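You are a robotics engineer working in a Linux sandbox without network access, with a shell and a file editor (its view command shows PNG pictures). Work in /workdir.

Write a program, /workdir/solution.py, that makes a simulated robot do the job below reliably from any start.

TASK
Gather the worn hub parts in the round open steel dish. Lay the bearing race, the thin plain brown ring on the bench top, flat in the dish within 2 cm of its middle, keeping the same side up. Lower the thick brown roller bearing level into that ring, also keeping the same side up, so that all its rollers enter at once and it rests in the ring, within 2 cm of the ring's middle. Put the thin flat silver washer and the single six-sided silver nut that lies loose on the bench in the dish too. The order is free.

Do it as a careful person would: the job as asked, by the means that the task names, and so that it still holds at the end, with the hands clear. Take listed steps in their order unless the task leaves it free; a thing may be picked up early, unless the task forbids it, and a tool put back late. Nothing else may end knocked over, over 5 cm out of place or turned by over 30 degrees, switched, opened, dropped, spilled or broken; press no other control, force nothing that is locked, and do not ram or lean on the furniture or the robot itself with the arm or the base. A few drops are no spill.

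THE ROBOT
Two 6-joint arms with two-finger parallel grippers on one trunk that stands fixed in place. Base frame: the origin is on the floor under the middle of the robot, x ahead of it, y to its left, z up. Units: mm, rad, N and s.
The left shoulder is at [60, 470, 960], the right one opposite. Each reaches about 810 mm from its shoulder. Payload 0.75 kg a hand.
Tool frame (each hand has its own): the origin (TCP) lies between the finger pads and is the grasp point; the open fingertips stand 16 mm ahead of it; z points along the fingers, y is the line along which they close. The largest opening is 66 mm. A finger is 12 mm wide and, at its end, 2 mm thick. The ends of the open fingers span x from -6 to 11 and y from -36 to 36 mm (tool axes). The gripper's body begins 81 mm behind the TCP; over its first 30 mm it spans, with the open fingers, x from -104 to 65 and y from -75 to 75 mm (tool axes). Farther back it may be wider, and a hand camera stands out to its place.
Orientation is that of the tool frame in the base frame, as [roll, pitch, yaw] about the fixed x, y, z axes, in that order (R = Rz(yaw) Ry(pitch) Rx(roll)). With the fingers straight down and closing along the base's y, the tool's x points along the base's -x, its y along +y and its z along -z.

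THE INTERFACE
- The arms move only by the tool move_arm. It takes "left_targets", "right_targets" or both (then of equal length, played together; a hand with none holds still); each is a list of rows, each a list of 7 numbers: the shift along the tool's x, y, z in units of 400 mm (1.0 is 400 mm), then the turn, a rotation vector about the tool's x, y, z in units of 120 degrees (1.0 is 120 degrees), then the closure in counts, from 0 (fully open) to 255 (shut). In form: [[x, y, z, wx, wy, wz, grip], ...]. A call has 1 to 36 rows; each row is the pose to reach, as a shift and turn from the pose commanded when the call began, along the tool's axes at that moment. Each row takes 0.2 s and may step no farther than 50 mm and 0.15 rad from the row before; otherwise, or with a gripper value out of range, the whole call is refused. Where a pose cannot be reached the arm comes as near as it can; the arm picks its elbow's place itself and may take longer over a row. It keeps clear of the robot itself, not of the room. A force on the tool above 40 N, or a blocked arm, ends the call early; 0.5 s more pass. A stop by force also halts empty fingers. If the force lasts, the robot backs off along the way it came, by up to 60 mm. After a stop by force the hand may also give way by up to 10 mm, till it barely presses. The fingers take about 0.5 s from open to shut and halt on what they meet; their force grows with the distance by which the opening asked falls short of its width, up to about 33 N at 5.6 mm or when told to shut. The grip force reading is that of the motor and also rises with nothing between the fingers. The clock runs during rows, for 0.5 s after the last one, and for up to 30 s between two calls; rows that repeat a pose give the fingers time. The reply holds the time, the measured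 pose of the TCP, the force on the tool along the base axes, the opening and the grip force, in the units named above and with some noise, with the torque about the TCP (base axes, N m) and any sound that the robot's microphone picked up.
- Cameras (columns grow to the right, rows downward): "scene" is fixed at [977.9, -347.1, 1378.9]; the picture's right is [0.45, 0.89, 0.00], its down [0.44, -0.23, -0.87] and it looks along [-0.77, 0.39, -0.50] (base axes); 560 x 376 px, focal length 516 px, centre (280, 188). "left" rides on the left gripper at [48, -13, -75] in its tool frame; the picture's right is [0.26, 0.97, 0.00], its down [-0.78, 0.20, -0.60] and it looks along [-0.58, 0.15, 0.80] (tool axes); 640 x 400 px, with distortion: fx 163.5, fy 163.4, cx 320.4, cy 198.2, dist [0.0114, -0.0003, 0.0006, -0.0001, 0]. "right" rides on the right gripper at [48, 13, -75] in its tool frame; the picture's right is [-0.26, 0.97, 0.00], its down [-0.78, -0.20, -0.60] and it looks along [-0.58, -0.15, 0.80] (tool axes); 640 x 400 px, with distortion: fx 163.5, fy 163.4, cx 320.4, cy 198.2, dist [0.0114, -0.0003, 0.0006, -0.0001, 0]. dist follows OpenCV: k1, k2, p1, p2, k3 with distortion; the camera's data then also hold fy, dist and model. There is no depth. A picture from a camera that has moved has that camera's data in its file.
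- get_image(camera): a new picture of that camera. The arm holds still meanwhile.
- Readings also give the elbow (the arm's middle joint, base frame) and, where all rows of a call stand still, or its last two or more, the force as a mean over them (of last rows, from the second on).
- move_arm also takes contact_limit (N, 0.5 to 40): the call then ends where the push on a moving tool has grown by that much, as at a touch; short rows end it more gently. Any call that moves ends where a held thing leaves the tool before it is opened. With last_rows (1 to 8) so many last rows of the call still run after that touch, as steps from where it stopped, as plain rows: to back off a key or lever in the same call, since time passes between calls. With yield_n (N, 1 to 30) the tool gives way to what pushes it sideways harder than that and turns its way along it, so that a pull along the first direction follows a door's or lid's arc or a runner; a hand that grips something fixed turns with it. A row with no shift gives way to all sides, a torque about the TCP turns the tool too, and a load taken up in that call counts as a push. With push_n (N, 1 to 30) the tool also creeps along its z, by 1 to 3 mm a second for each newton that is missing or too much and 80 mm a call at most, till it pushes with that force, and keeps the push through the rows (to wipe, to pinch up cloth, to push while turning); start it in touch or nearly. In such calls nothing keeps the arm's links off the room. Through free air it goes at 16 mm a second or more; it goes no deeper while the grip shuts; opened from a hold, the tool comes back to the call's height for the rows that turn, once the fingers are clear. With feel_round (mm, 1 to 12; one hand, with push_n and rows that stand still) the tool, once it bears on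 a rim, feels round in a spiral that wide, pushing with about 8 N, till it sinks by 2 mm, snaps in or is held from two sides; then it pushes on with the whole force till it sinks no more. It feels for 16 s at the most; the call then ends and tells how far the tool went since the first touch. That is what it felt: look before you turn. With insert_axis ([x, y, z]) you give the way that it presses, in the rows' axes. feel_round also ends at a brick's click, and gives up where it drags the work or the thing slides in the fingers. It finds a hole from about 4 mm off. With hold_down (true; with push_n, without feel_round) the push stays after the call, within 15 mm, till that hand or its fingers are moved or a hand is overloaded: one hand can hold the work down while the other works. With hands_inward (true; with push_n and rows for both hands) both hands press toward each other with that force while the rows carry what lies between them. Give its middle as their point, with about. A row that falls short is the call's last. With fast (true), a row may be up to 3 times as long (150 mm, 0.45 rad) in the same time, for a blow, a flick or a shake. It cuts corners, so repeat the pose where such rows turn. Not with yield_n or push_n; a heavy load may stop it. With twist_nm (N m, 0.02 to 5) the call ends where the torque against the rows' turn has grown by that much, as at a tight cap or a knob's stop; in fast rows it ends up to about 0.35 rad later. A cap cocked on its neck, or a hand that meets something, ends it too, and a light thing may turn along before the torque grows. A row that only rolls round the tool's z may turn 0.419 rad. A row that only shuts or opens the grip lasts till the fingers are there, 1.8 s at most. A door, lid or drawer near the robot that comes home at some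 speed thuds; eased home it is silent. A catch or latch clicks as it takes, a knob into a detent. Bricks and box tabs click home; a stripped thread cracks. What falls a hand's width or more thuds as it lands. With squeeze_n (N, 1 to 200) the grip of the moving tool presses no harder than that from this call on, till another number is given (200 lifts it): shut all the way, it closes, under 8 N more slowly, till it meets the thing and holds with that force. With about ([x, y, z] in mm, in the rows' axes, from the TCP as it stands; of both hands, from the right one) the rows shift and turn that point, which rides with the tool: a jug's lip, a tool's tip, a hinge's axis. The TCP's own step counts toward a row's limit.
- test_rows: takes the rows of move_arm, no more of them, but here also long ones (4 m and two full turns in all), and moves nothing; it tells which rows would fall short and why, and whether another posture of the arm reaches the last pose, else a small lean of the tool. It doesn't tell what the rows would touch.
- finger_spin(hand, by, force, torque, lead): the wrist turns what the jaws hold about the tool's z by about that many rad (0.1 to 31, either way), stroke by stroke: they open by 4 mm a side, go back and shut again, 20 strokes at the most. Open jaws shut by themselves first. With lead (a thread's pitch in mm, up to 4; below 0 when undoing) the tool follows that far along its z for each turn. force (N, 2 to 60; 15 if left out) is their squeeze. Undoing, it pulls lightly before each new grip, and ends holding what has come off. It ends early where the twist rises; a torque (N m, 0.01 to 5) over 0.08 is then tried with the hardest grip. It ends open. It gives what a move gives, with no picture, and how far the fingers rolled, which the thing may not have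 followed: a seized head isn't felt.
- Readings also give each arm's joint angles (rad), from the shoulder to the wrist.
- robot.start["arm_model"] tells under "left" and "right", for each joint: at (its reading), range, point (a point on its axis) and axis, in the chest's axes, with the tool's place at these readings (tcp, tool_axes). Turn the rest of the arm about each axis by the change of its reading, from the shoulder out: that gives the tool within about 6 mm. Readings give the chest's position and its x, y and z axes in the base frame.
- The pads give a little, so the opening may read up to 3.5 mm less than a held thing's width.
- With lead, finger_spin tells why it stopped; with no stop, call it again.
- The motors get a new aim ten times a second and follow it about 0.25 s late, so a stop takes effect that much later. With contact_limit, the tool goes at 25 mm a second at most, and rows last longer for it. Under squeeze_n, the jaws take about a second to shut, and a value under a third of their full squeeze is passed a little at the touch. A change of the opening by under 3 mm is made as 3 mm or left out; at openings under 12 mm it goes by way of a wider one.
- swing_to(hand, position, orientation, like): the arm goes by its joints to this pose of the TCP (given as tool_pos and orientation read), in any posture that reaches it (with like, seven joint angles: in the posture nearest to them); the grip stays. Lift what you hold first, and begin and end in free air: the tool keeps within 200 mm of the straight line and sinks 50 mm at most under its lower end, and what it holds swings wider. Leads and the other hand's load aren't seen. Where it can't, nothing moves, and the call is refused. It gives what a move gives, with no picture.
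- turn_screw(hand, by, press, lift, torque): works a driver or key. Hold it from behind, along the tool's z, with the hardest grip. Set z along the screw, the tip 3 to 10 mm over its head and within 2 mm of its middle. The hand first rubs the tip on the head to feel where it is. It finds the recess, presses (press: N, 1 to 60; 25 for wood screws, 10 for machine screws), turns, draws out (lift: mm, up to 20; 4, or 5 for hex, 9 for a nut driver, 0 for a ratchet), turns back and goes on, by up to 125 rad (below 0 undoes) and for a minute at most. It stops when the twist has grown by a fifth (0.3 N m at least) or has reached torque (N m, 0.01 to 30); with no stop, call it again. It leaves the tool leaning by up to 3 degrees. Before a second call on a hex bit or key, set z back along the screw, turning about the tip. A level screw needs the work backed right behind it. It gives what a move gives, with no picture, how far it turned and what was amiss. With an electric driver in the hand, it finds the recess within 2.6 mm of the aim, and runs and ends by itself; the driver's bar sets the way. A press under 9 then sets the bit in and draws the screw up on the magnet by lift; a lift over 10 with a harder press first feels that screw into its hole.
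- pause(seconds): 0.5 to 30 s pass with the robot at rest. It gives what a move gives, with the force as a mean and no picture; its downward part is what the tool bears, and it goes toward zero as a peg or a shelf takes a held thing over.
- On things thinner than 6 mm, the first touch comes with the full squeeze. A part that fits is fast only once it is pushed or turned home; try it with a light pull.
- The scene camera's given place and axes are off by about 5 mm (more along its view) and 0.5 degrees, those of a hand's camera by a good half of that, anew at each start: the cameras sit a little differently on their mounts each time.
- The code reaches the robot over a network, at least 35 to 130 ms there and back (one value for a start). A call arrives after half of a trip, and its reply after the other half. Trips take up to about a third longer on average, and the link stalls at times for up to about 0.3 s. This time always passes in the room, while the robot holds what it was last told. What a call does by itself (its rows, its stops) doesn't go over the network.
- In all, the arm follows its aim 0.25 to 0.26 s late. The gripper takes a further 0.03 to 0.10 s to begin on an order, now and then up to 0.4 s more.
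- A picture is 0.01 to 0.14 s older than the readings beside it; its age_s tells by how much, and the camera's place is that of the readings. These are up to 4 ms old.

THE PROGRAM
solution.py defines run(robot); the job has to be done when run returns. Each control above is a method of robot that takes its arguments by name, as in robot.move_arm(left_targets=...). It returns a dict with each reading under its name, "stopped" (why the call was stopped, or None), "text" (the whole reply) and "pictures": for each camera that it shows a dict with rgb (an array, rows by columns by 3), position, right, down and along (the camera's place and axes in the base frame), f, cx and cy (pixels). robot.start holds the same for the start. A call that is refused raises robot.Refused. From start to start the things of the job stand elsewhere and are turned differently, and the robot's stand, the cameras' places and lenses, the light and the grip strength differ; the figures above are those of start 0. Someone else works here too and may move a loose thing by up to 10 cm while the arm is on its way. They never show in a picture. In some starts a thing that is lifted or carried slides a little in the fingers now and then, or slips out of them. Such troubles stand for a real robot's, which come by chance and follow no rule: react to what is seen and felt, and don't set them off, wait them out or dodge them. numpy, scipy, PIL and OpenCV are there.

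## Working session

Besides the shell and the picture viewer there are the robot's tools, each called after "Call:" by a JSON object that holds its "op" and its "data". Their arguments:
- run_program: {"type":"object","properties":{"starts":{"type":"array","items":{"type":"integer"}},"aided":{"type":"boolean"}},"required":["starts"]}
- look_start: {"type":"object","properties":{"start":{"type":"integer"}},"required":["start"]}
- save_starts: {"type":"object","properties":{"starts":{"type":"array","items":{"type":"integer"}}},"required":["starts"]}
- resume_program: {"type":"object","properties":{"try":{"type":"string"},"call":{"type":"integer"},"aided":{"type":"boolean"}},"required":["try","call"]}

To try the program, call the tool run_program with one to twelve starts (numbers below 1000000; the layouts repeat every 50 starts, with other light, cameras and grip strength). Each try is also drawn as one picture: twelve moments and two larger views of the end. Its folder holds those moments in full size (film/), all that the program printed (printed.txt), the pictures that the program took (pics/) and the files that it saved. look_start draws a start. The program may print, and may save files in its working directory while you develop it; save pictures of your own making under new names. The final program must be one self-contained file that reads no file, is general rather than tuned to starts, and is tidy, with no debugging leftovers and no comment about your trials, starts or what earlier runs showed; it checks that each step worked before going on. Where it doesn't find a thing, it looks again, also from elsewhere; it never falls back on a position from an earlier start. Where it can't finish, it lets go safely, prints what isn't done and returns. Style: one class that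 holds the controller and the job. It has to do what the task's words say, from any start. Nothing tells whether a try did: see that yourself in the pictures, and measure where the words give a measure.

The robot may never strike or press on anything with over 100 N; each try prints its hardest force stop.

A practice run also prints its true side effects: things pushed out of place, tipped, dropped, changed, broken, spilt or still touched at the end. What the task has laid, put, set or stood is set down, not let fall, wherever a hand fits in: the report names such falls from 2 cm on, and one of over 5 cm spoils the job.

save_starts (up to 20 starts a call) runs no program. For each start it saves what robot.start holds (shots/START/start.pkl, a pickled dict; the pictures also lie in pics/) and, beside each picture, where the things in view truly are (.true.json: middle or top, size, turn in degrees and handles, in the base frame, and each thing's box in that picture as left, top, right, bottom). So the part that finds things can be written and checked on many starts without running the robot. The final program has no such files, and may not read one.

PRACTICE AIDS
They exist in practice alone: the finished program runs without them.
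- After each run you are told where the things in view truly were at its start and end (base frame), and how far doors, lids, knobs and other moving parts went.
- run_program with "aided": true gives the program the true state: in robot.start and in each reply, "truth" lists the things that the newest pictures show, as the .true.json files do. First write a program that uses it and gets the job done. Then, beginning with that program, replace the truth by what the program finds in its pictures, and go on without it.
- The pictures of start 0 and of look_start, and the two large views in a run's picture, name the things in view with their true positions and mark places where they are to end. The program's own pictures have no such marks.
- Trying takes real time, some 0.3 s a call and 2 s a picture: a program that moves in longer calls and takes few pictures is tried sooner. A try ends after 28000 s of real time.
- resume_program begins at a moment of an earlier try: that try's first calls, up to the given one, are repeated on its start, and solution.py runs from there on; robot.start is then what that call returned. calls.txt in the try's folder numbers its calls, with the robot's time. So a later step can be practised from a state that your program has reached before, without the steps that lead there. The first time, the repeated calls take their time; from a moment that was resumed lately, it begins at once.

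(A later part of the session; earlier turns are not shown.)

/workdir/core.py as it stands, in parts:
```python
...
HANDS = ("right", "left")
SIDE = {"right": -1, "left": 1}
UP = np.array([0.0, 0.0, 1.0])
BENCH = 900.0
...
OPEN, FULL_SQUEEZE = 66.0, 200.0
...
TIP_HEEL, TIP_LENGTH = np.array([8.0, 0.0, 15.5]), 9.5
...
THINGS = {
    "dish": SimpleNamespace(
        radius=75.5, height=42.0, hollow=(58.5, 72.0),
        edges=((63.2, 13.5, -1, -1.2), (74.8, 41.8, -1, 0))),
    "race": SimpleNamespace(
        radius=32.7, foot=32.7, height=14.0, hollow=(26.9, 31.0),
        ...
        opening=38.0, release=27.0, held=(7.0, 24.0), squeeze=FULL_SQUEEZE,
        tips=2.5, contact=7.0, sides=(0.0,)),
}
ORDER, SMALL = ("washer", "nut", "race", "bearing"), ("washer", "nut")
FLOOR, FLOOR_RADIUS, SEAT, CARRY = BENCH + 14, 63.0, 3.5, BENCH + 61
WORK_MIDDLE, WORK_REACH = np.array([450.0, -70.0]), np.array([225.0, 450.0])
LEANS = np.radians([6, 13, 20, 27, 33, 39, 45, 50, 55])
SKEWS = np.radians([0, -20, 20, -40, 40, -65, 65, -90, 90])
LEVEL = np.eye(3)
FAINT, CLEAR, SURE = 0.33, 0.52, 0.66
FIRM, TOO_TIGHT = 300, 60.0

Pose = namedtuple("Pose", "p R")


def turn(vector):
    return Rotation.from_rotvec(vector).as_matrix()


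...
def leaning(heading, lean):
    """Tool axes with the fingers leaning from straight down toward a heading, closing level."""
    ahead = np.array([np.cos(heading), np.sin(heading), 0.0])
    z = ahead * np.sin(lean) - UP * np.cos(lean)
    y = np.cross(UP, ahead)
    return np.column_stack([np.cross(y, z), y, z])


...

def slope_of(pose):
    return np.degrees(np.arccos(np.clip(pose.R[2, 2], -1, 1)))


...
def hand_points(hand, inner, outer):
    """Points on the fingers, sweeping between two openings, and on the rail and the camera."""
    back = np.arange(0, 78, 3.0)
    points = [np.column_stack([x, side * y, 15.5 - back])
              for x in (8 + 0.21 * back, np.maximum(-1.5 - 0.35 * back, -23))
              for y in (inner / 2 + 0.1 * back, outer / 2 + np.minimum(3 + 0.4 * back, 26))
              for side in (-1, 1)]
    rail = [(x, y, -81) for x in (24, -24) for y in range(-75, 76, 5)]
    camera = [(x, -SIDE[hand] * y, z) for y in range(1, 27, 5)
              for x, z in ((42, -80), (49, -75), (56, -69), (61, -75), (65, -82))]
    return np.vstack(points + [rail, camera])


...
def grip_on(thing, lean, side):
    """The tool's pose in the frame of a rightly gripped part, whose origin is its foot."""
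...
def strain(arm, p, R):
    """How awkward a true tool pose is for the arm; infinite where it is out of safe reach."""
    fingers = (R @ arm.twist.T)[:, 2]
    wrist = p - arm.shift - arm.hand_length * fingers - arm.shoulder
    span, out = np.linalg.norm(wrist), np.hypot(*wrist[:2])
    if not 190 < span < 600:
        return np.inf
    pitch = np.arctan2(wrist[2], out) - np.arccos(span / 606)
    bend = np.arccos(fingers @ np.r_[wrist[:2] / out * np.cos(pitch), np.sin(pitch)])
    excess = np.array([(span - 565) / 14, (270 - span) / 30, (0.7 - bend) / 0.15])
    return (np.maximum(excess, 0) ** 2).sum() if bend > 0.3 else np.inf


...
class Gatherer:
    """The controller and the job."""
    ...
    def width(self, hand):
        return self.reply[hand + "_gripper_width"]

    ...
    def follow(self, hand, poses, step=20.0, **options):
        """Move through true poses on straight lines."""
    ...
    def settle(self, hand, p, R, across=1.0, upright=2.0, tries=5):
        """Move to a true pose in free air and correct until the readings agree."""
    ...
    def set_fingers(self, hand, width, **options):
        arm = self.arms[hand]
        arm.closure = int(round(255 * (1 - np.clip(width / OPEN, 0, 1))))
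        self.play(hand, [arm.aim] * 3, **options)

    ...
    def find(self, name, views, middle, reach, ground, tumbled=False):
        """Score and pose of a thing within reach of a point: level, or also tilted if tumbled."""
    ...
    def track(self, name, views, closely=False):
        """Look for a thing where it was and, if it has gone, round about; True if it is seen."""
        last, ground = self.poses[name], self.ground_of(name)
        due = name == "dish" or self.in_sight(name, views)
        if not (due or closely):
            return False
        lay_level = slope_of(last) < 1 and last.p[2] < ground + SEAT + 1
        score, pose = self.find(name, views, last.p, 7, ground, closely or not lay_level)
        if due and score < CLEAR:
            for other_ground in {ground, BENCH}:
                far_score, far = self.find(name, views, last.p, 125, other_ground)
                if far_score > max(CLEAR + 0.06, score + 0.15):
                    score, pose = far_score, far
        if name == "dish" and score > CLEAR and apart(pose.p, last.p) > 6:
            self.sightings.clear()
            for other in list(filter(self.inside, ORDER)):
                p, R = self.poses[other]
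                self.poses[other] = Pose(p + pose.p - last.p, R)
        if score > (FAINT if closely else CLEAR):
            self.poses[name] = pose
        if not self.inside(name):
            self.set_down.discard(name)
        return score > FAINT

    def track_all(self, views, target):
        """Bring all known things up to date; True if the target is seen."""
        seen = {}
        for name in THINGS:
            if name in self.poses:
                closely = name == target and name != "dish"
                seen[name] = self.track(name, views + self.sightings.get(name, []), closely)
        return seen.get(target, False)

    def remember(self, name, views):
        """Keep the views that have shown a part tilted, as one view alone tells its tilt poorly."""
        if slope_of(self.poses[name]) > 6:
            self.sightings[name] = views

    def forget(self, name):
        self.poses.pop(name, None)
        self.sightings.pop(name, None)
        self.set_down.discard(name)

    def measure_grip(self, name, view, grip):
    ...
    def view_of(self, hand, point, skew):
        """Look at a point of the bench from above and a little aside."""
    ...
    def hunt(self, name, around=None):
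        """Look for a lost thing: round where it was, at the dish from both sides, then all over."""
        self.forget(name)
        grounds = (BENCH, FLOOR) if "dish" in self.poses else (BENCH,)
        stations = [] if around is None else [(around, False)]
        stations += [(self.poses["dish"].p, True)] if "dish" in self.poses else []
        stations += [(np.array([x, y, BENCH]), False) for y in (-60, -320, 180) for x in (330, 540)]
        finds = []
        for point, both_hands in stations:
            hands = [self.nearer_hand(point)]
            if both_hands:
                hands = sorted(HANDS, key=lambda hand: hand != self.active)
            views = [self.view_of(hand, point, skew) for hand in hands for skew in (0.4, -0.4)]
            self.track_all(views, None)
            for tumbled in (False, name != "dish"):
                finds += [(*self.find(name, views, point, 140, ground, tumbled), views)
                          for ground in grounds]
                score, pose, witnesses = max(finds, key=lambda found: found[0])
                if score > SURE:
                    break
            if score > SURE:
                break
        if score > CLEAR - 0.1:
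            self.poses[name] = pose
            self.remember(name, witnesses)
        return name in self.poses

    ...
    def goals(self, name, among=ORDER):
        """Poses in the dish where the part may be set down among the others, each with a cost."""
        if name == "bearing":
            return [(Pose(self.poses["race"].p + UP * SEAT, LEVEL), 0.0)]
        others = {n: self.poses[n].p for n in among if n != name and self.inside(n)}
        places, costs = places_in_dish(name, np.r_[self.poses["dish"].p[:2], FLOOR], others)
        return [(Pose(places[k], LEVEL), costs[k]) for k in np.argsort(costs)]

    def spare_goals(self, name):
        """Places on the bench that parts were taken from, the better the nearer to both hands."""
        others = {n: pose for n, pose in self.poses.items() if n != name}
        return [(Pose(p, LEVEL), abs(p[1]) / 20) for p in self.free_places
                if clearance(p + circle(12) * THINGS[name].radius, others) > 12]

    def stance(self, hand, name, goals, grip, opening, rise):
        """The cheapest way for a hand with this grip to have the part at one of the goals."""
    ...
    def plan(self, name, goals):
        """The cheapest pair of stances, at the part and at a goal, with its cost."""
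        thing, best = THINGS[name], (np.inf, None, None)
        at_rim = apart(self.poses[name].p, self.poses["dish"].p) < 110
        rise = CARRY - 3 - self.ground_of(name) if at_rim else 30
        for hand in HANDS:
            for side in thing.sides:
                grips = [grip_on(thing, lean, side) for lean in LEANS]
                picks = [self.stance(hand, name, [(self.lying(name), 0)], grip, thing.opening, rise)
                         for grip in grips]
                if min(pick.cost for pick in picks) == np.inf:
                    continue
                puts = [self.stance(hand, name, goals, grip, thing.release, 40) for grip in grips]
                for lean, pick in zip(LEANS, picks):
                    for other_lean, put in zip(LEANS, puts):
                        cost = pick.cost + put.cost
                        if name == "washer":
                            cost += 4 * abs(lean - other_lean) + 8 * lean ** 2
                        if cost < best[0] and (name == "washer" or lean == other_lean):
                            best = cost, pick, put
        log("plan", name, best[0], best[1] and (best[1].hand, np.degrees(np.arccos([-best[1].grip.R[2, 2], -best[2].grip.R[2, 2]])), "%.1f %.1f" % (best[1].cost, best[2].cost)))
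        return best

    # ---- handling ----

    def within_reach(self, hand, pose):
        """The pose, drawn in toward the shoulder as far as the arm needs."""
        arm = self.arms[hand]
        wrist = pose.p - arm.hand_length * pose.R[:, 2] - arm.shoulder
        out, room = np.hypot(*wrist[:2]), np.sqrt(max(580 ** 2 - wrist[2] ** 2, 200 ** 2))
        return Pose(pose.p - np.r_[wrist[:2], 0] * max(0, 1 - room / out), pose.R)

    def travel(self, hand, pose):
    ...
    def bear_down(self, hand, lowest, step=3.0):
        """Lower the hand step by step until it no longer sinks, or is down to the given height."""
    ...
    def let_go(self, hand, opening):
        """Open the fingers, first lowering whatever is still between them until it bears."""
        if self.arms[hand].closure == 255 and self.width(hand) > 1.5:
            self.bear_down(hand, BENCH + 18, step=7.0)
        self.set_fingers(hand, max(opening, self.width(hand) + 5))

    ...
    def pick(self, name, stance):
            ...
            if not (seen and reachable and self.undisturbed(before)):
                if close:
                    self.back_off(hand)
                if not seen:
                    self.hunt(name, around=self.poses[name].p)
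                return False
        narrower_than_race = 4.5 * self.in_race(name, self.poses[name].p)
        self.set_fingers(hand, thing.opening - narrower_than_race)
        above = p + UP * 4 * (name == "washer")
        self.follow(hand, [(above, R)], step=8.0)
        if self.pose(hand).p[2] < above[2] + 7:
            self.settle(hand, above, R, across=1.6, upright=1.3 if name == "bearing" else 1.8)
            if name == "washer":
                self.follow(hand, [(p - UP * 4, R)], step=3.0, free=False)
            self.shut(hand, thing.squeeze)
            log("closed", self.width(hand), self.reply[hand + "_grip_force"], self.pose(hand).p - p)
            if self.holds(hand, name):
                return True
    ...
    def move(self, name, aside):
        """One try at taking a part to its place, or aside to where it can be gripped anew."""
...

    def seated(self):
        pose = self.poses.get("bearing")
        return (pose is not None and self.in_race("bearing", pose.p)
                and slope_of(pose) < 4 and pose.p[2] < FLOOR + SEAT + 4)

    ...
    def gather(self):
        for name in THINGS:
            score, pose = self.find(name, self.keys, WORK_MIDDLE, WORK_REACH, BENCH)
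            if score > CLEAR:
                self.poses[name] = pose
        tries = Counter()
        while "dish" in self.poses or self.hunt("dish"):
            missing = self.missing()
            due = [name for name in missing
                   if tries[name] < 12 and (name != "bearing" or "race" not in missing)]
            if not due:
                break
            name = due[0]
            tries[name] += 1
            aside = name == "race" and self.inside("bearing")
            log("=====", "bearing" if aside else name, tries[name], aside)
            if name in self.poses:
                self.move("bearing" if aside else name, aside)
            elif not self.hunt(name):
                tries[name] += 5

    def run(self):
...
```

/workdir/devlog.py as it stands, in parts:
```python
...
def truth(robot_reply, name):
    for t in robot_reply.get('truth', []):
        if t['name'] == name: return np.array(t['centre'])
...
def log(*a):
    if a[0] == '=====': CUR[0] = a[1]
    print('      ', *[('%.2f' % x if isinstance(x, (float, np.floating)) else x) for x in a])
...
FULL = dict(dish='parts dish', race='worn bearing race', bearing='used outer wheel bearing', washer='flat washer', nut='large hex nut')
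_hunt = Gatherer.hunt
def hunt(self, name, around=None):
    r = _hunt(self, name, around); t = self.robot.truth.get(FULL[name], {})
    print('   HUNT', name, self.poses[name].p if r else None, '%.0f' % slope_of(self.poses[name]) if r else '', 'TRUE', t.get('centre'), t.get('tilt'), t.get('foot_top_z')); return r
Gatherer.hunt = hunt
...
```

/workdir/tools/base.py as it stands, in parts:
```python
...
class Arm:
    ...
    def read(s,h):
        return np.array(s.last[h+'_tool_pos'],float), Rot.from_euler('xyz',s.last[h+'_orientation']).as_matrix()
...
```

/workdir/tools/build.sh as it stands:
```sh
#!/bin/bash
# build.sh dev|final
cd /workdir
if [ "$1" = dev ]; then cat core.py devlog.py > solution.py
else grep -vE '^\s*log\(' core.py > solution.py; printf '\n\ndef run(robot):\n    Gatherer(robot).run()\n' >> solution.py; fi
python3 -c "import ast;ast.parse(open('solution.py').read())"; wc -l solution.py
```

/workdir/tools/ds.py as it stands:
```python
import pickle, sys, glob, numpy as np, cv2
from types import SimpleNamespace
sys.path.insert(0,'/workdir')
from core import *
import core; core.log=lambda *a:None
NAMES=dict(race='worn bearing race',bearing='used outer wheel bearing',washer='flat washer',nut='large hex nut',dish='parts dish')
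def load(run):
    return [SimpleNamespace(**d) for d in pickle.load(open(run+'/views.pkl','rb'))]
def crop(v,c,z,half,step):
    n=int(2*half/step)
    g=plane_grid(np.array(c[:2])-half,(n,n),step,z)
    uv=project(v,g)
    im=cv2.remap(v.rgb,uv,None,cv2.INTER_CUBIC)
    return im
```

View /tmp/o.png

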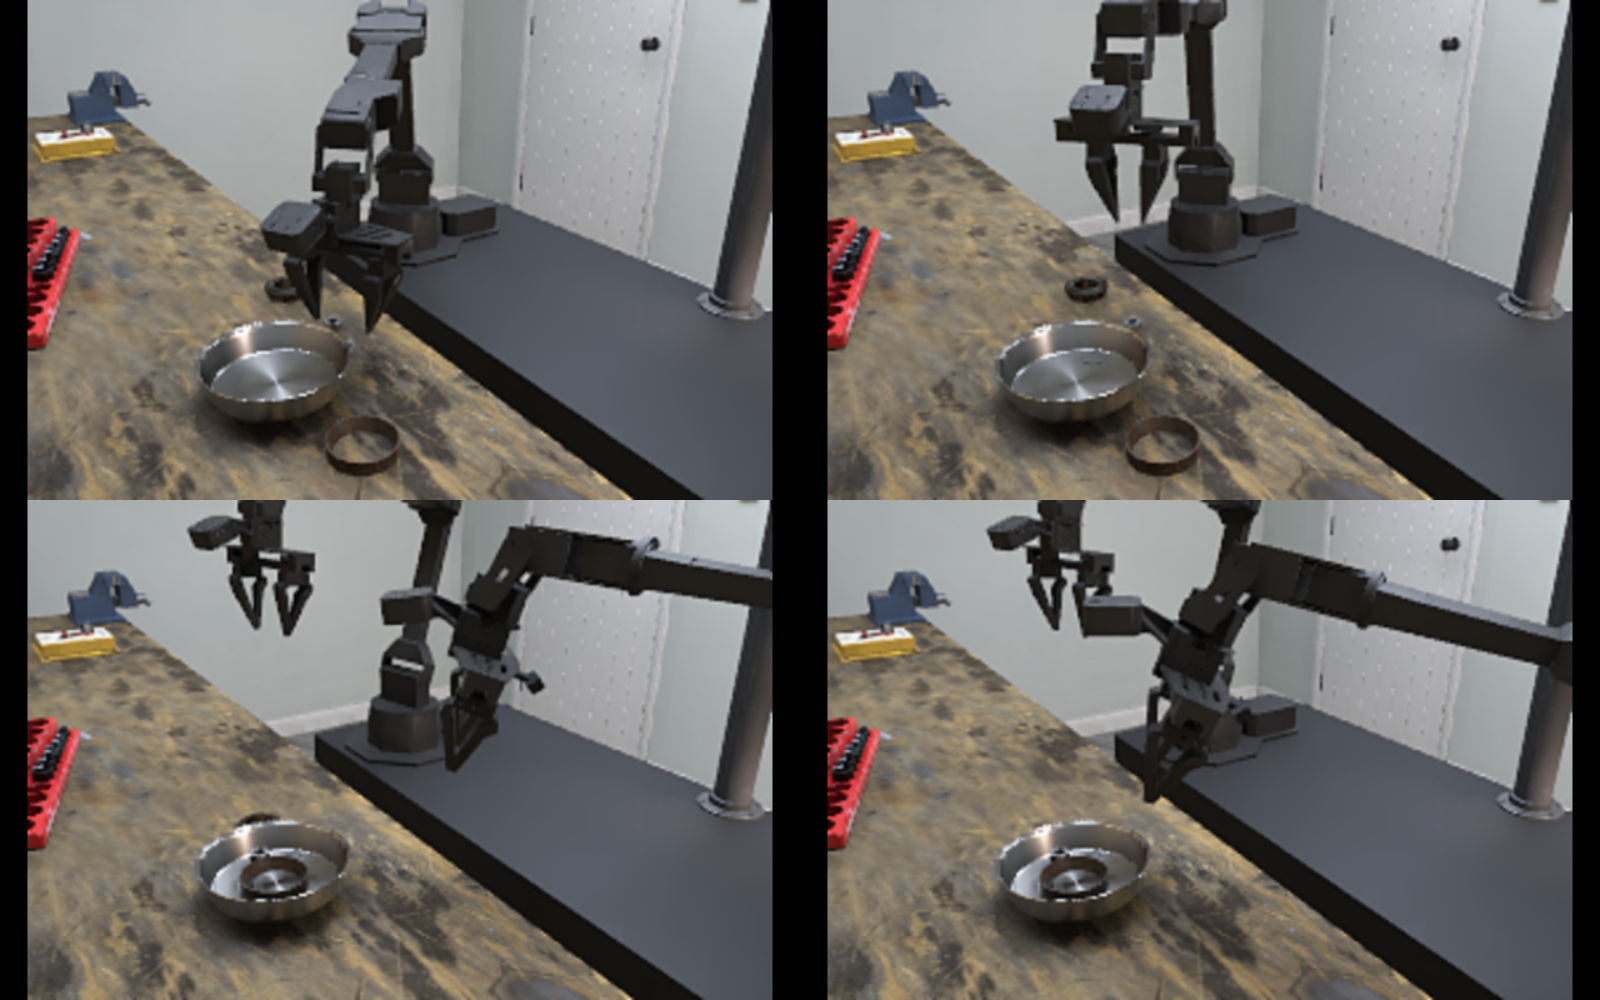

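```bash
cd /workdir && python3 - <<'E'
s=open('core.py').read()
def rep(a,b,n=1):
    global s
    assert s.count(a)==n,(a,s.count(a))
    s=s.replace(a,b)
rep('''        tips=2.5, contact=7.0, sides=(0.0,)),
}
''','''        tips=2.5, contact=7.0, sides=(0.0,)),
    "flipped race": SimpleNamespace(
        radius=32.7, foot=32.7, height=14.0, hollow=(26.9, 26.9),
        edges=((32.6, 14.0, -1, 0), (26.9, 14.0, 1, 0), (32.6, 0.0, 1, 1.57)),
        opening=24.0, release=15.0, held=(1.0, 13.0), squeeze=FULL_SQUEEZE,
        tips=4.0, contact=11.0, sides=(-30.0, 30.0)),
    "flipped bearing": SimpleNamespace(
        radius=28.5, foot=24.0, height=17.0, hollow=(0, 0),
        edges=((15.4, 17.0, 1, 0), (20.0, 17.0, -1, 0), (28.4, 2.1, 1, 1.3)),
        opening=OPEN, release=OPEN, held=(48.0, 60.0), squeeze=FULL_SQUEEZE,
        tips=0.0, contact=2.1, sides=(0.0,)),
}
''')
rep('''    """Points on the fingers, sweeping between two openings, and on the rail and the camera."""''',
    '''    """Points on the fingers, sweeping between two openings, and on the hand's body."""''')
rep('''    return np.vstack(points + [rail, camera])''','''    bracket = [(x, y, -100) for x in range(-104, -40, 15) for y in range(-24, 25, 8)]
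    return np.vstack(points + [rail, camera, bracket])''')
rep('''if bend > 0.3 else np.inf''','''if 0.3 < bend < 2.1 else np.inf''')
rep('''def slope_of(pose):''','''def either_way_up(name):
    """The names under which a thing may be seen."""
    return [other for other in THINGS if other.split()[-1] == name.split()[-1]]


def slope_of(pose):''')
rep('''for other in list(filter(self.inside, ORDER)):''','''for other in list(filter(self.inside, THINGS)):''')
rep('''        self.poses.pop(name, None)
        self.sightings.pop(name, None)
        self.set_down.discard(name)
''','''        for alias in either_way_up(name):
            self.poses.pop(alias, None)
            self.sightings.pop(alias, None)
            self.set_down.discard(alias)
''')
rep('''                finds += [(*self.find(name, views, point, 140, ground, tumbled), views)
                          for ground in grounds]
                score, pose, witnesses = max(finds, key=lambda found: found[0])
''','''                finds += [(*self.find(alias, views, point, 140, ground, tumbled), alias, views)
                          for alias in either_way_up(name) for ground in grounds]
                score, pose, seen_as, witnesses = max(finds, key=lambda found: found[0])
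''')
rep('''            self.poses[name] = pose
            self.remember(name, witnesses)
        return name in self.poses
''','''            self.poses[seen_as] = pose
            self.remember(seen_as, witnesses)
        return seen_as in self.poses
''')
rep('''        if name == "bearing":
            return [(Pose(self.poses["race"].p + UP * SEAT, LEVEL), 0.0)]
''','''        if name not in ORDER:
            return []
        if name == "bearing":
            return [(Pose(self.poses["race"].p + UP * SEAT, LEVEL), 0.0)]
''')
rep('''        above = p + UP * 4 * (name == "washer")
''','''        above = p + UP * 4 * (thing.tips == 0)
''')
rep('''            if name == "washer":
                self.follow(hand, [(p - UP * 4, R)], step=3.0, free=False)
''','''            if thing.tips == 0:
                self.follow(hand, [(p - UP * 4, R)], step=3.0, free=False)
''')
rep('''    # ---- handling ----
''','''    def plan_turn(self, name):
        """Stances that grip a part leaning far one way, and stand it on edge leaning the other."""
        thing, lean, pairs = THINGS[name], LEANS[-1], []
        places = [(goal, (WORK_MIDDLE[0] - goal.p[0]) / 20) for goal, _ in self.spare_goals(name)]
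        for hand in HANDS:
            inward, R = turn(-1.7 * SIDE[hand] * UP), leaning(0, -lean)
            for side in thing.sides:
                lying = grip_on(thing, lean, side)
                on_edge = Pose(inward @ ([-20, -side, thing.radius] - R @ TIP_HEEL), inward @ R)
                pick = self.stance(hand, name, [(self.lying(name), 0)], lying, thing.opening, 55)
                put = self.stance(hand, name, places, on_edge, thing.opening, 55)
                pairs.append((pick.cost + put.cost, pick, put))
        log("turn", name, ["%.1f %.1f" % (a.cost, b.cost) for _, a, b in pairs])
        return min(pairs, key=lambda pair: pair[0])

    # ---- handling ----
''')
rep('''    def seated(self):''','''    def turn_over(self, name):
        """One try at tipping a flipped part past its edge, so that it settles right side up."""
        cost, pick, put = self.plan_turn(name)
        if cost > TOO_TIGHT:
            self.move(name, aside=True)
        elif self.pick(name, pick):
            hand, (p, R), (end, end_R) = pick.hand, self.pose(pick.hand), put.tool
            middle = np.r_[(p + end)[:2] / 2, BENCH + 100]
            upright = leaning(np.arctan2(*(middle - self.arms[hand].shoulder)[1::-1]), 0)
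            swing = [(p + UP * 55, R), (middle, upright), (end + UP * 55, end_R)]
            if self.follow(hand, swing + [(end + UP * 12, end_R)], step=12.0):
                self.settle(hand, end + UP * 6, end_R, across=4, upright=3, tries=3)
                self.bear_down(hand, end[2] - 8)
                log("on edge", self.pose(hand).p - end, self.width(hand))
                self.set_fingers(hand, THINGS[name].opening)
                away = self.pose(hand).p - 60 * end_R[:, 2] * [1, 1, 0.1]
                self.follow(hand, [(away, end_R), (away + UP * 60, end_R)], step=8.0)
            self.let_go(hand, OPEN)
            self.hunt(name, around=self.pose(hand).p)

    def seated(self):''')
rep('''        for name in THINGS:
            score, pose = self.find(name, self.keys''','''        for name in ("dish", *ORDER):
            score, pose = self.find(name, self.keys''')
rep('''                self.move("bearing" if aside else name, aside)
''','''                self.move("bearing" if aside else name, aside)
            elif "flipped " + name in self.poses:
                self.turn_over("flipped " + name)
''')
open('core.py','w').write(s)
E
sed -n '76,120p' devlog.py
cat > tools/inj_flip0.py <<'E'

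def gather(self):
    for name in ("dish", *ORDER):
        score, pose = self.find(name, self.keys, WORK_MIDDLE, WORK_REACH, BENCH)
        if score > CLEAR: self.poses[name] = pose
    for name in ('bearing', 'race'):
        log('=====', name)
        self.free_places = [self.poses[name].p.copy()]
        self.turn_over(name)
        for k in (0.0, 0.8): self.view_of(self.active, self.free_places[0], k)
Gatherer.gather = gather
def hunt(self, name, around=None):
    for k in (0.4, -0.4): self.view_of(self.active, self.free_places[0], k)
    print('TRUE', self.robot.truth.get(FULL[name.split()[-1]])); self.forget(name)
Gatherer.hunt = hunt
E
python3 - <<'E'
s=open('/workdir/devlog.py').read()
s=s.replace("""r = _hunt(self, name, around); t = self.robot.truth.get(FULL[name], {})
    print(""","""r = _hunt(self, name, around); t = self.robot.truth.get(FULL[name.split()[-1]], {})
    if r: name = [n for n in either_way_up(name) if n in self.poses][0]
    print(""")
open('/workdir/devlog.py','w').write(s)
E
tools/build.sh dev; cat tools/inj_flip0.py >> solution.py
```

```text
    r = _hunt(self, name, around); t = self.robot.truth.get(FULL[name], {})
    print('   HUNT', name, self.poses[name].p if r else None, '%.0f' % slope_of(self.poses[name]) if r else '', 'TRUE', t.get('centre'), t.get('tilt'), t.get('foot_top_z')); return r
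Gatherer.hunt = hunt
_inverse = inverse
def inverse(arm, p, R, angles, limits=(-9, 9)):
    q = _inverse(arm, p, R, angles, limits); n, A, _ = forward(arm, q); rot = np.degrees(np.linalg.norm(turn_of(R @ A.T)))
    if np.linalg.norm(n - p) > 6 or rot > 4: print('   IKMISS', p, n - p, '%.0f' % rot, np.round(q * 100).astype(int))
    return q
1413 solution.py
```

Call:
{"op": "run_program", "data": {"starts": [80], "aided": true}}

```text
start 80: the program ran to its end; ended at 138 s after 62 calls; force stops 0; side effects: old bearing tipped; worn bearing race was let fall 5 cm into its place; picture: runs/045_start80/film.png
truly, at the start (base frame, mm): worn bearing race middle [450.0, 60.0, 907.0], turned -90.0 degrees; dish top [478.0, -64.0, 914.0], turned 1.0 degrees; used outer wheel bearing middle [379.0, -262.0, 908.0], turned 73.0 degrees; flat washer middle [339.0, -25.0, 901.0], turned 172.0 degrees; parts dish middle [478.0, -64.0, 921.0], turned 1.0 degrees; large hex nut middle [370.0, -150.0, 905.0], turned -90.0 degrees; hand ratchet middle [550.0, 268.0, 910.0], turned -90.0 degrees; grease brush middle [398.0, 413.0, 904.0], turned -89.0 degrees; hand ratchet drive square middle [550.0, 360.0, 921.0], turned to -0.0 degrees (shut 0.0, open 360.0)
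truly, at the end (base frame, mm): worn bearing race middle [450.0, 145.0, 907.0], turned -83.0 degrees; dish top [551.0, -1.0, 914.0], turned -4.0 degrees; used outer wheel bearing middle [376.0, -258.0, 908.0], turned -133.0 degrees; flat washer middle [339.0, -25.0, 901.0], turned 172.0 degrees; parts dish middle [551.0, -1.0, 921.0], turned -4.0 degrees; large hex nut middle [370.0, -150.0, 905.0], turned -90.0 degrees; grease brush middle [398.0, 413.0, 904.0], turned -89.0 degrees; hand ratchet drive square middle [550.0, 360.0, 921.0], turned to -0.0 degrees (shut 0.0, open 360.0); red shop rag middle [430.0, 579.0, 903.0], its own corners [[311.0, 694.0, 901.0], [316.0, 467.0, 901.0], [549.0, 468.0, 901.0], [550.0, 694.0, 901.0]], 97% lying open; hand ratchet middle [550.0, 268.0, 910.0], turned -90.0 degrees; short socket middle [625.0, -500.0, 918.0], turned -109.0 degrees; short socket middle [633.0, -474.0, 918.0], turned -105.0 degrees; short socket middle [618.0, -524.0, 918.0], turned -35.0 degrees; short socket middle [641.0, -446.0, 918.0], turned -103.0 degrees; hub dust cap middle [610.0, 580.0, 920.0], turned -90.0 degrees; socket tray middle [654.0, -468.0, 919.0], turned -105.0 degrees
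truly, parts that move: hand ratchet drive square turns from 0 (shut) to 360 (open) degrees: -0 at the start, -0 to -0 on the way, -0 at the end; universal joint head turns from -28 (shut) to 28 (open) degrees: 13 at the start, 13 to 13 on the way, 13 at the end; hand ratchet reverse lever turns from -30 (shut) to 30 (open) degrees: -30 at the start, -30 to -30 on the way, -30 at the end; cordless ratchet trigger slides from 0 (shut) to 4 (open) mm: -0 at the start, -0 to -0 on the way, -0 at the end; cordless ratchet drive square turns from 0 (shut) to 360 (open) degrees: 0 at the start, 0 to 0 on the way, 0 at the end; cordless ratchet reverse lever turns from -30 (shut) to 30 (open) degrees: -30 at the start, -30 to -30 on the way, -30 at the end
Not in place: washer, nut, race, bearing
```

```bash
cd /workdir && awk '/=====/,0' runs/045_start80/out.txt | cut -c1-200 | grep -v 'find '; cat tools/v.py
```

```text
       ===== bearing
       turn bearing ['2.7 5.0', 'inf inf']
   16 t40 r to [ 323.5 -255.4  995.4] err [-2.4 -0.7 -0.2] [0.2 0.4 0.2] el 2.33 F [ 2 -1  7] w 66.0 0.2
   17 look r sup 1152 shift [ 2.4 -2.5 -1.1] twist [-0.2  0.1  0. ] cpu 1.0
   18 t43 r to [ 372.5 -261.2  954.9] err [2.6 2.3 1.1] [ 0.3  0.1 -0.2] el 2.31 F [-7 -7  3] w 66.0 0.0
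   19 t44 r nu [ 372.5 -261.2  954.9] err [1.6 0.7 0.7] [ 0.  -0.5 -0.2] el 2.32 F [2 2 4] w 66.0 0.1
   20 look r sup 1067 shift [ 2.4 -2.4 -1.3] twist [-0.2  0.1 -0. ] cpu 0.9
   22 t48 r to [ 372.4 -261.1  926.9] err [-2.3  1.7 -2.2] [-0.1  0.   0.1] el 2.36 F [0 1 7] w 66.0 0.1
   23 t49 r nu [ 372.4 -261.1  926.9] err [0.6 1.3 1. ] [-0.2 -0.5 -0.3] el 2.36 F [-5 -9  1] w 66.0 0.1
       closed 55.20 24.00 [1.5 1.3 1.1]
   27 t62 r to [ 379.6 -263.9  942.8] err [-1.   0.5 -1.8] [ 0.2  0.2 -0.1] el 1.88 F [1 1 5] w 55.2 24.6
   28 t63 r nu [ 379.6 -263.9  936.8] err [-0.6 -0.2 -1.3] [0.3 0.3 0.8] el 1.90 F [1 3 5] w 55.2 24.4
   29 t64 r to [ 379.  -264.1  932.5] err [ 0.2 -0.8  0. ] [ 0.1 -0.  -0.1] el 1.90 F [-1  2  4] w 55.2 24.5
   30 t65 r to [ 379.  -264.1  929.6] err [-0.  -0.4 -1.3] [-0.4  0.2 -0. ] el 1.90 F [ 0 -1  5] w 55.2 23.9
   31 t66 r to [ 379.  -264.1  925.3] err [1.6 0.7 3.2] [-0.3  0.1  0.6] el 1.91 F [ 3  5 14] w 55.2 24.0
       on edge [ 1.   0.5 -2.4] 55.20
   33 t72 r to [ 348.4 -226.3  992. ] err [-0.8  1.  -2.2] [-0.4  0.1  0.3] el 1.74 F [  1   1 -10] w 66.0 0.1
   35 t78 r to [ 353.9 -280.1 1040. ] err [-0.3  0.1 -2.4] [-0.4 -0.  -0. ] el 1.72 F [13 10  4] w 66.0 0.0
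   36 look r sup 1930 shift [ 1.8 -2.8 -1.1] twist [-0.2  0.  -0.1] cpu 1.5
   37 t82 r to [ 351.5 -276.6 1040. ] err [ 1.6 -0.1  2.6] [ 0.  -0.5  0.2] el 1.71 F [-10  -7  -7] w 66.0 0.1
   38 look r sup 2058 shift [ 1.8 -2.4 -1.2] twist [-0.1  0.1 -0.1] cpu 1.4
TRUE {'name': 'used outer wheel bearing', 'centre': [376.0, -258.0, 908.0], 'size': [57.0, 56.0, 17.0], 'yaw': -133.0, 'tilt': 180, 'foot_top_z': [900.0, 917.0]}
   39 t86 r to [ 352.4 -278.6 1040. ] err [-0.2  0.  -1. ] [-0.2  0.   0.1] el 1.72 F [12  9  3] w 66.0 0.2
   40 look r sup 2629 shift [ 1.9 -2.6 -1.5] twist [-0.2  0.1 -0. ] cpu 1.8
   41 t90 r to [ 355.9 -281.  1040. ] err [1.7 0.2 3.2] [ 0.1 -0.3 -0.3] el 1.69 F [-10  -6  -5] w 66.0 0.0
   42 look r sup 1689 shift [ 2.1 -2.9 -1.4] twist [-0.2 -0.  -0. ] cpu 1.3
       ===== race
       turn race ['3.9 81.6', '11.2 7.3', '2.7 11.6', '2.7 1.8']
   43 t95 r to [ 330. -400. 1100.] err [0.8 0.6 1.3] [-0.3 -0.1  0.2] el 1.77 F [ 3  2 -8] w 66.0 0.0
   44 t99 l to [415.1 112.1 995.4] err [ 2.6 -1.2 -1.6] [ 0.1 -0.5  0.1] el 1.77 F [-15   8  -1] w 66.0 0.0
   45 look l sup 735 shift [-2.1 -0.2 -0.8] twist [ 0.2 -0.2 -0.2] cpu 0.7
   46 t102 l to [417.9  63.2 947.4] err [-1.4 -0.7 -0. ] [ 0.1 -0.2 -0.3] el 1.71 F [-13  10   3] w 66.0 0.0
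   47 look l sup 393 shift [-3.   0.5 -0.7] twist [ 0.2 -0.3 -0.2] cpu 0.6
   49 t106 l to [418.   63.2 919.4] err [0.2 0.3 1.6] [-0.  -0.2  0.1] el 1.74 F [ 3 -2  6] w 23.8 0.1
       closed 6.60 24.10 [0.5 0.5 1.4]
   IKMISS [435.5  79.2 999.1] [ -5.4   6.4 -18.6] 4 [ 87  91  40 -18 198 -32]
   IKMISS [436.   79.8 998.7] [ -7.9   9.5 -26. ] 6 [ 88  93  40 -23 200 -40]
   IKMISS [436.4  80.3 998.3] [ -8.7  10.8 -28.7] 7 [ 90  94  40 -28 201 -48]
   IKMISS [436.9  80.9 997.9] [ -8.   10.2 -27.2] 6 [ 91  94  40 -33 201 -56]
   IKMISS [437.4  81.4 997.5] [ -5.8   7.7 -21.2] 5 [ 92  94  40 -38 200 -63]
   IKMISS [437.9  82.  997.1] [ -2.6   3.5 -10.3] 2 [ 94  92  40 -42 197 -70]
   STOP 52 move_arm stopped in row 30 (left hand): the held thing left the tool; the commanded pose is now the measured one
   52 t116 l to [442.5  91.3 947. ] err [-7.2 -6.8 42.4] [-33.1   9.7  57.7] el 0.54 F [-2  4 -2] w 0.0 19.4
   54 t122 l to [ 405.3   91.1 1040. ] err [-1.2 -0.7 -2.9] [0.5 0.2 0. ] el 1.10 F [ 17 -22   8] w 65.7 0.2
   55 look l sup 2074 shift [-2.1  0.6  0. ] twist [ 0.3 -0.2 -0.2] cpu 1.6
   56 t126 l to [ 421.1  106.1 1040. ] err [ 0.5 -0.1  0.2] [ 0.3 -0.3  0.4] el 1.11 F [-16  14  -8] w 65.7 0.1
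   57 look l sup 1120 shift [-1.6  1.  -0.3] twist [ 0.2 -0.3 -0.2] cpu 1.1
TRUE {'name': 'worn bearing race', 'centre': [450.0, 145.0, 907.0], 'size': [66.0, 64.0, 14.0], 'yaw': -83.0, 'tilt': 0, 'foot_top_z': [900.0, 914.0]}
   58 t129 l to [ 411.7  100.2 1040. ] err [ 0.2  0.7 -1.8] [ 0.2  0.2 -0.2] el 1.15 F [ 18 -18   7] w 65.7 0.0
   59 look l sup 1515 shift [-2.   0.4 -0.1] twist [ 0.3 -0.2 -0.2] cpu 1.3
   60 t133 l to [ 403.    80.2 1040. ] err [ 0.   0.2 -0.2] [-0.2 -0.3 -0.1] el 0.98 F [-14  22 -11] w 65.7 0.2
   61 look l sup 2087 shift [-2.2  0.8 -0.4] twist [ 0.3 -0.2 -0.2] cpu 1.6
   62 t138 l to [ 330.  400. 1100.] err [-1.2 -3.5  1.4] [ 0.4  0.1 -0. ] el 1.75 F [13 -6  6] w 65.7 0.0
Not in place: washer, nut, race, bearing
import sys; sys.path.insert(0,'/workdir/tools')
from ds import *
ims=[]
for a in sys.argv[1:]:
    run,c=a.split(':'); V=load('/workdir/runs/'+run)
    v=[v for v in V if v.call==int(c)][0]
    im=v.rgb.copy(); im[v.mask==0]=im[v.mask==0]//2+np.array([0,0,60],np.uint8); ims.append(np.pad(im,((0,400-im.shape[0]),(0,640-im.shape[1]),(0,0))))
cv2.imwrite('/tmp/o.png',np.concatenate([np.concatenate(ims[k:k+2],1) for k in range(0,len(ims),2)],0)[...,::-1])
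```

View /workdir/runs/045_start80/film.png

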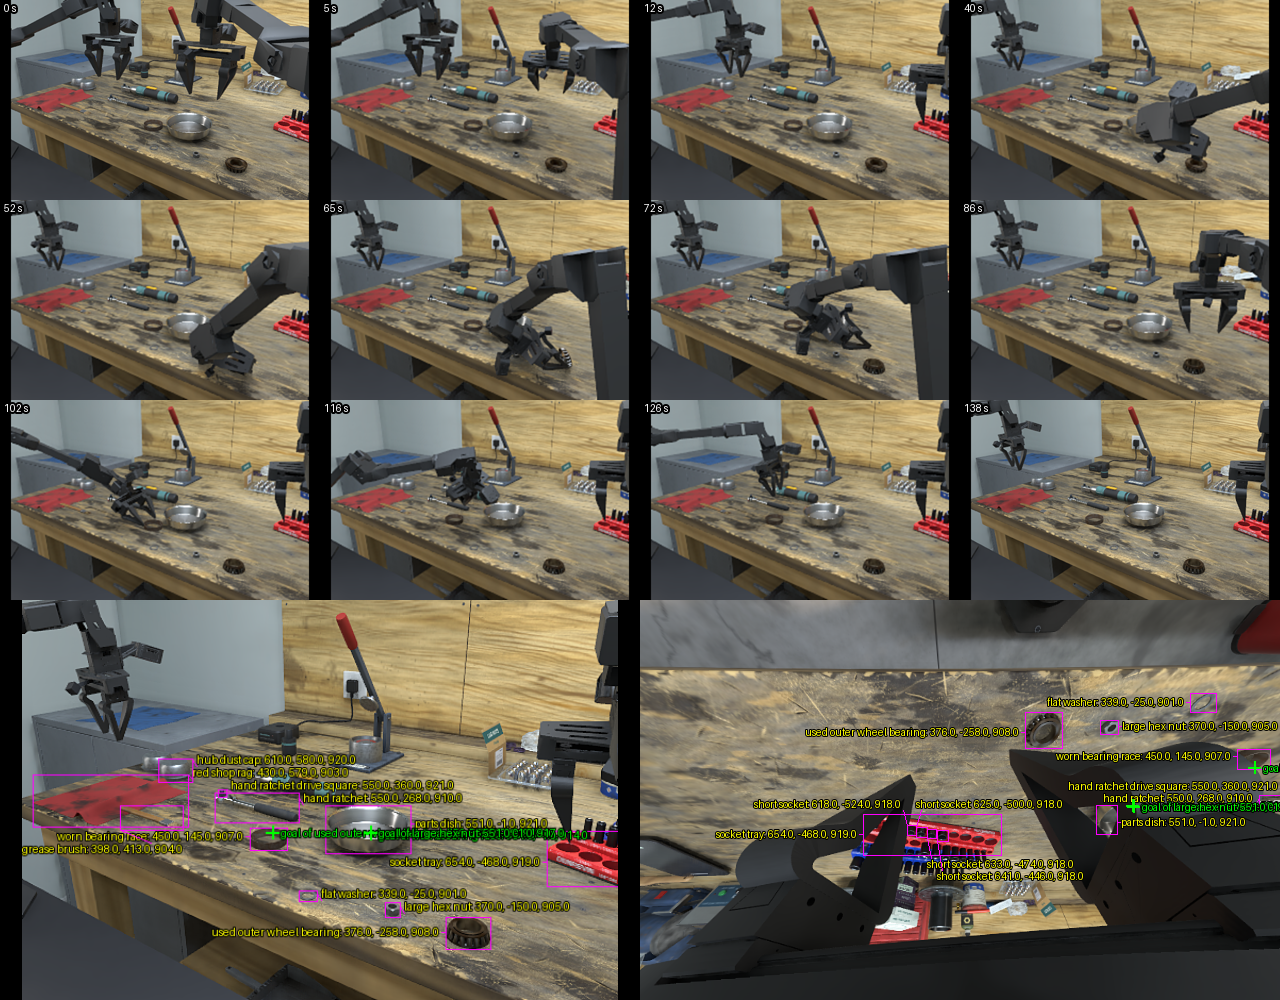

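```bash
cd /workdir && python3 - <<'E'
s=open('core.py').read()
def rep(a,b,n=1):
    global s
    assert s.count(a)==n,(a,s.count(a))
    s=s.replace(a,b)
rep('''            swing = [(p + UP * 55, R), (middle, upright), (end + UP * 55, end_R)]
            if self.follow(hand, swing + [(end + UP * 12, end_R)], step=12.0):
''','''            swing = [(p + UP * 55, R), self.within_reach(hand, Pose(middle, upright)),
                     (end + UP * 55, end_R), (end + UP * 12, end_R)]
            if self.follow(hand, swing, step=15.0):
''')
open('core.py','w').write(s)
E
tools/build.sh dev; cat tools/inj_flip0.py >> solution.py; cat tools/ds.py
```

```text
1414 solution.py
import pickle, sys, glob, numpy as np, cv2
from types import SimpleNamespace
sys.path.insert(0,'/workdir')
from core import *
import core; core.log=lambda *a:None
NAMES=dict(race='worn bearing race',bearing='used outer wheel bearing',washer='flat washer',nut='large hex nut',dish='parts dish')
def load(run):
    return [SimpleNamespace(**d) for d in pickle.load(open(run+'/views.pkl','rb'))]
def crop(v,c,z,half,step):
    n=int(2*half/step)
    g=plane_grid(np.array(c[:2])-half,(n,n),step,z)
    uv=project(v,g)
    im=cv2.remap(v.rgb,uv,None,cv2.INTER_CUBIC)
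    return im
```

Call:
{"op": "run_program", "data": {"starts": [301,305,316], "aided": true}}

```text
start 301: the program ran to its end; ended at 156 s after 67 calls; force stops 0; side effects: old race tipped; old bearing tipped; picture: runs/046_start301/film.png
truly, at the start (base frame, mm): worn bearing race middle [498.0, 2.0, 907.0], turned 44.0 degrees; dish top [519.0, -144.0, 914.0], turned -175.0 degrees; used outer wheel bearing middle [471.0, -275.0, 908.0], turned -37.0 degrees; flat washer middle [384.0, -27.0, 901.0], turned -93.0 degrees; parts dish middle [519.0, -144.0, 921.0], turned -175.0 degrees; large hex nut middle [370.0, -200.0, 905.0], turned -90.0 degrees; red shop rag middle [430.0, 529.0, 903.0], its own corners [[311.0, 644.0, 901.0], [316.0, 417.0, 901.0], [549.0, 418.0, 901.0], [550.0, 644.0, 901.0]], 97% lying open; grease brush middle [399.0, 363.0, 904.0], turned -89.0 degrees; hub dust cap middle [610.0, 530.0, 920.0], turned -90.0 degrees; hub dust cap middle [630.0, 620.0, 920.0], turned -90.0 degrees; cordless ratchet drive square middle [680.0, 350.0, 931.0], turned to 0.0 degrees (shut 0.0, open 360.0); hand ratchet middle [550.0, 218.0, 910.0], turned -90.0 degrees; cordless ratchet middle [680.0, 239.0, 921.0], turned 100.0 degrees; cordless ratchet trigger middle [680.0, 190.0, 946.0], slid to -0.0 (shut 0.0, open 4.0); short socket middle [641.0, -496.0, 918.0], turned -103.0 degrees
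truly, at the end (base frame, mm): worn bearing race middle [495.0, -4.0, 907.0], turned -117.0 degrees; dish top [519.0, -144.0, 914.0], turned -175.0 degrees; used outer wheel bearing middle [465.0, -271.0, 908.0], turned -8.0 degrees; flat washer middle [384.0, -27.0, 901.0], turned -93.0 degrees; parts dish middle [519.0, -144.0, 921.0], turned -175.0 degrees; large hex nut middle [370.0, -200.0, 905.0], turned -90.0 degrees; grease brush middle [399.0, 363.0, 904.0], turned -89.0 degrees; red shop rag middle [430.0, 529.0, 903.0], its own corners [[311.0, 644.0, 901.0], [316.0, 417.0, 901.0], [549.0, 418.0, 901.0], [550.0, 644.0, 901.0]], 97% lying open; hand ratchet drive square middle [550.0, 310.0, 921.0], turned to -0.0 degrees (shut 0.0, open 360.0); hand ratchet reverse lever middle [546.0, 281.0, 919.0], turned to -30.0 degrees (shut -30.0, open 30.0); hand ratchet middle [550.0, 218.0, 910.0], turned -90.0 degrees; hub dust cap middle [610.0, 530.0, 920.0], turned -90.0 degrees; short socket middle [641.0, -496.0, 918.0], turned -103.0 degrees; short socket middle [633.0, -524.0, 918.0], turned -105.0 degrees; short socket middle [624.0, -550.0, 918.0], turned -109.0 degrees; short socket middle [618.0, -574.0, 918.0], turned -35.0 degrees
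truly, parts that move: cordless ratchet drive square turns from 0 (shut) to 360 (open) degrees: 0 at the start, 0 to 0 on the way, 0 at the end; cordless ratchet trigger slides from 0 (shut) to 4 (open) mm: -0 at the start, -0 to -0 on the way, -0 at the end; hand ratchet drive square turns from 0 (shut) to 360 (open) degrees: -0 at the start, -0 to -0 on the way, -0 at the end; hand ratchet reverse lever turns from -30 (shut) to 30 (open) degrees: -30 at the start, -30 to -30 on the way, -30 at the end; cordless ratchet reverse lever turns from -30 (shut) to 30 (open) degrees: -30 at the start, -30 to -30 on the way, -30 at the end
Not in place: washer, nut, race, bearing

start 305: the program ran to its end; ended at 147 s after 69 calls; force stops 0; side effects: old race tipped; old bearing tipped; picture: runs/046_start305/film.png
truly, at the start (base frame, mm): worn bearing race middle [468.0, 108.0, 907.0], turned -122.0 degrees; dish top [457.0, -48.0, 914.0], turned 83.0 degrees; used outer wheel bearing middle [355.0, -248.0, 908.0], turned 155.0 degrees; flat washer middle [316.0, 82.0, 901.0], turned 87.0 degrees; parts dish middle [457.0, -48.0, 921.0], turned 83.0 degrees; large hex nut middle [320.0, -100.0, 905.0], turned -90.0 degrees; hand ratchet middle [500.0, 318.0, 910.0], turned -90.0 degrees; battery pack middle [630.0, 199.0, 921.0], turned 97.0 degrees; grease brush middle [348.0, 463.0, 904.0], turned -89.0 degrees; cordless ratchet trigger middle [630.0, 290.0, 946.0], slid to -0.0 (shut 0.0, open 4.0)
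truly, at the end (base frame, mm): worn bearing race middle [462.0, 111.0, 907.0], turned 69.0 degrees; dish top [457.0, -48.0, 914.0], turned 83.0 degrees; used outer wheel bearing middle [353.0, -237.0, 908.0], turned 146.0 degrees; flat washer middle [316.0, 82.0, 901.0], turned 87.0 degrees; parts dish middle [457.0, -48.0, 921.0], turned 83.0 degrees; large hex nut middle [320.0, -100.0, 905.0], turned -90.0 degrees; grease brush middle [348.0, 463.0, 904.0], turned -89.0 degrees; hand ratchet reverse lever middle [496.0, 381.0, 919.0], turned to -30.0 degrees (shut -30.0, open 30.0); hand ratchet drive square middle [500.0, 410.0, 921.0], turned to -0.0 degrees (shut 0.0, open 360.0); hand ratchet middle [500.0, 318.0, 910.0], turned -90.0 degrees; short socket middle [568.0, -474.0, 918.0], turned -35.0 degrees; short socket middle [560.0, -495.0, 917.0], turned -139.0 degrees; short socket middle [575.0, -450.0, 918.0], turned -109.0 degrees; red shop rag middle [380.0, 629.0, 903.0], its own corners [[261.0, 744.0, 901.0], [266.0, 517.0, 901.0], [499.0, 518.0, 901.0], [500.0, 744.0, 901.0]], 97% lying open; short socket middle [554.0, -516.0, 917.0], turned -107.0 degrees; short socket middle [583.0, -424.0, 918.0], turned -105.0 degrees
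truly, parts that move: cordless ratchet trigger slides from 0 (shut) to 4 (open) mm: -0 at the start, -0 to -0 on the way, -0 at the end; universal joint head turns from -28 (shut) to 28 (open) degrees: 13 at the start, 13 to 13 on the way, 13 at the end; hand ratchet reverse lever turns from -30 (shut) to 30 (open) degrees: -30 at the start, -30 to -30 on the way, -30 at the end; hand ratchet drive square turns from 0 (shut) to 360 (open) degrees: -0 at the start, -0 to -0 on the way, -0 at the end; cordless ratchet reverse lever turns from -30 (shut) to 30 (open) degrees: -30 at the start, -30 to -30 on the way, -30 at the end; cordless ratchet drive square turns from 0 (shut) to 360 (open) degrees: 0 at the start, 0 to 0 on the way, 0 at the end
Not in place: washer, nut, race, bearing

start 316: the program ran to its end; ended at 150 s after 66 calls; force stops 0; side effects: old race tipped; old bearing tipped; picture: runs/046_start316/film.png
truly, at the start (base frame, mm): worn bearing race middle [484.0, 259.0, 907.0], turned 130.0 degrees; dish top [524.0, 51.0, 914.0], turned -95.0 degrees; used outer wheel bearing middle [461.0, -169.0, 908.0], turned 45.0 degrees; flat washer middle [400.0, 174.0, 901.0], turned -172.0 degrees; parts dish middle [524.0, 51.0, 921.0], turned -95.0 degrees; large hex nut middle [420.0, 50.0, 905.0], turned -90.0 degrees
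truly, at the end (base frame, mm): worn bearing race middle [487.0, 253.0, 907.0], turned -130.0 degrees; dish top [524.0, 51.0, 914.0], turned -95.0 degrees; used outer wheel bearing middle [461.0, -165.0, 908.0], turned -87.0 degrees; flat washer middle [400.0, 174.0, 901.0], turned -172.0 degrees; parts dish middle [524.0, 51.0, 921.0], turned -95.0 degrees; large hex nut middle [420.0, 50.0, 905.0], turned -90.0 degrees; grease brush middle [449.0, 613.0, 904.0], turned -89.0 degrees; hand ratchet middle [600.0, 468.0, 910.0], turned -90.0 degrees; short socket middle [643.0, -406.0, 917.0], turned -111.0 degrees; short socket middle [649.0, -386.0, 917.0], turned -131.0 degrees; short socket middle [654.0, -366.0, 917.0], turned -107.0 degrees; short socket middle [660.0, -345.0, 917.0], turned -139.0 degrees; short socket middle [668.0, -324.0, 918.0], turned -35.0 degrees; short socket middle [674.0, -300.0, 918.0], turned -109.0 degrees; short socket middle [683.0, -274.0, 918.0], turned -105.0 degrees; cordless ratchet trigger middle [730.0, 440.0, 946.0], slid to -0.0 (shut 0.0, open 4.0)
truly, parts that move: cordless ratchet trigger slides from 0 (shut) to 4 (open) mm: -0 at the start, -0 to -0 on the way, -0 at the end; hand ratchet reverse lever turns from -30 (shut) to 30 (open) degrees: -30 at the start, -30 to -30 on the way, -30 at the end; hand ratchet drive square turns from 0 (shut) to 360 (open) degrees: -0 at the start, -0 to -0 on the way, -0 at the end; cordless ratchet reverse lever turns from -30 (shut) to 30 (open) degrees: -30 at the start, -30 to -30 on the way, -30 at the end; cordless ratchet drive square turns from 0 (shut) to 360 (open) degrees: 0 at the start, 0 to 0 on the way, 0 at the end
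Not in place: washer, nut, race, bearing
```

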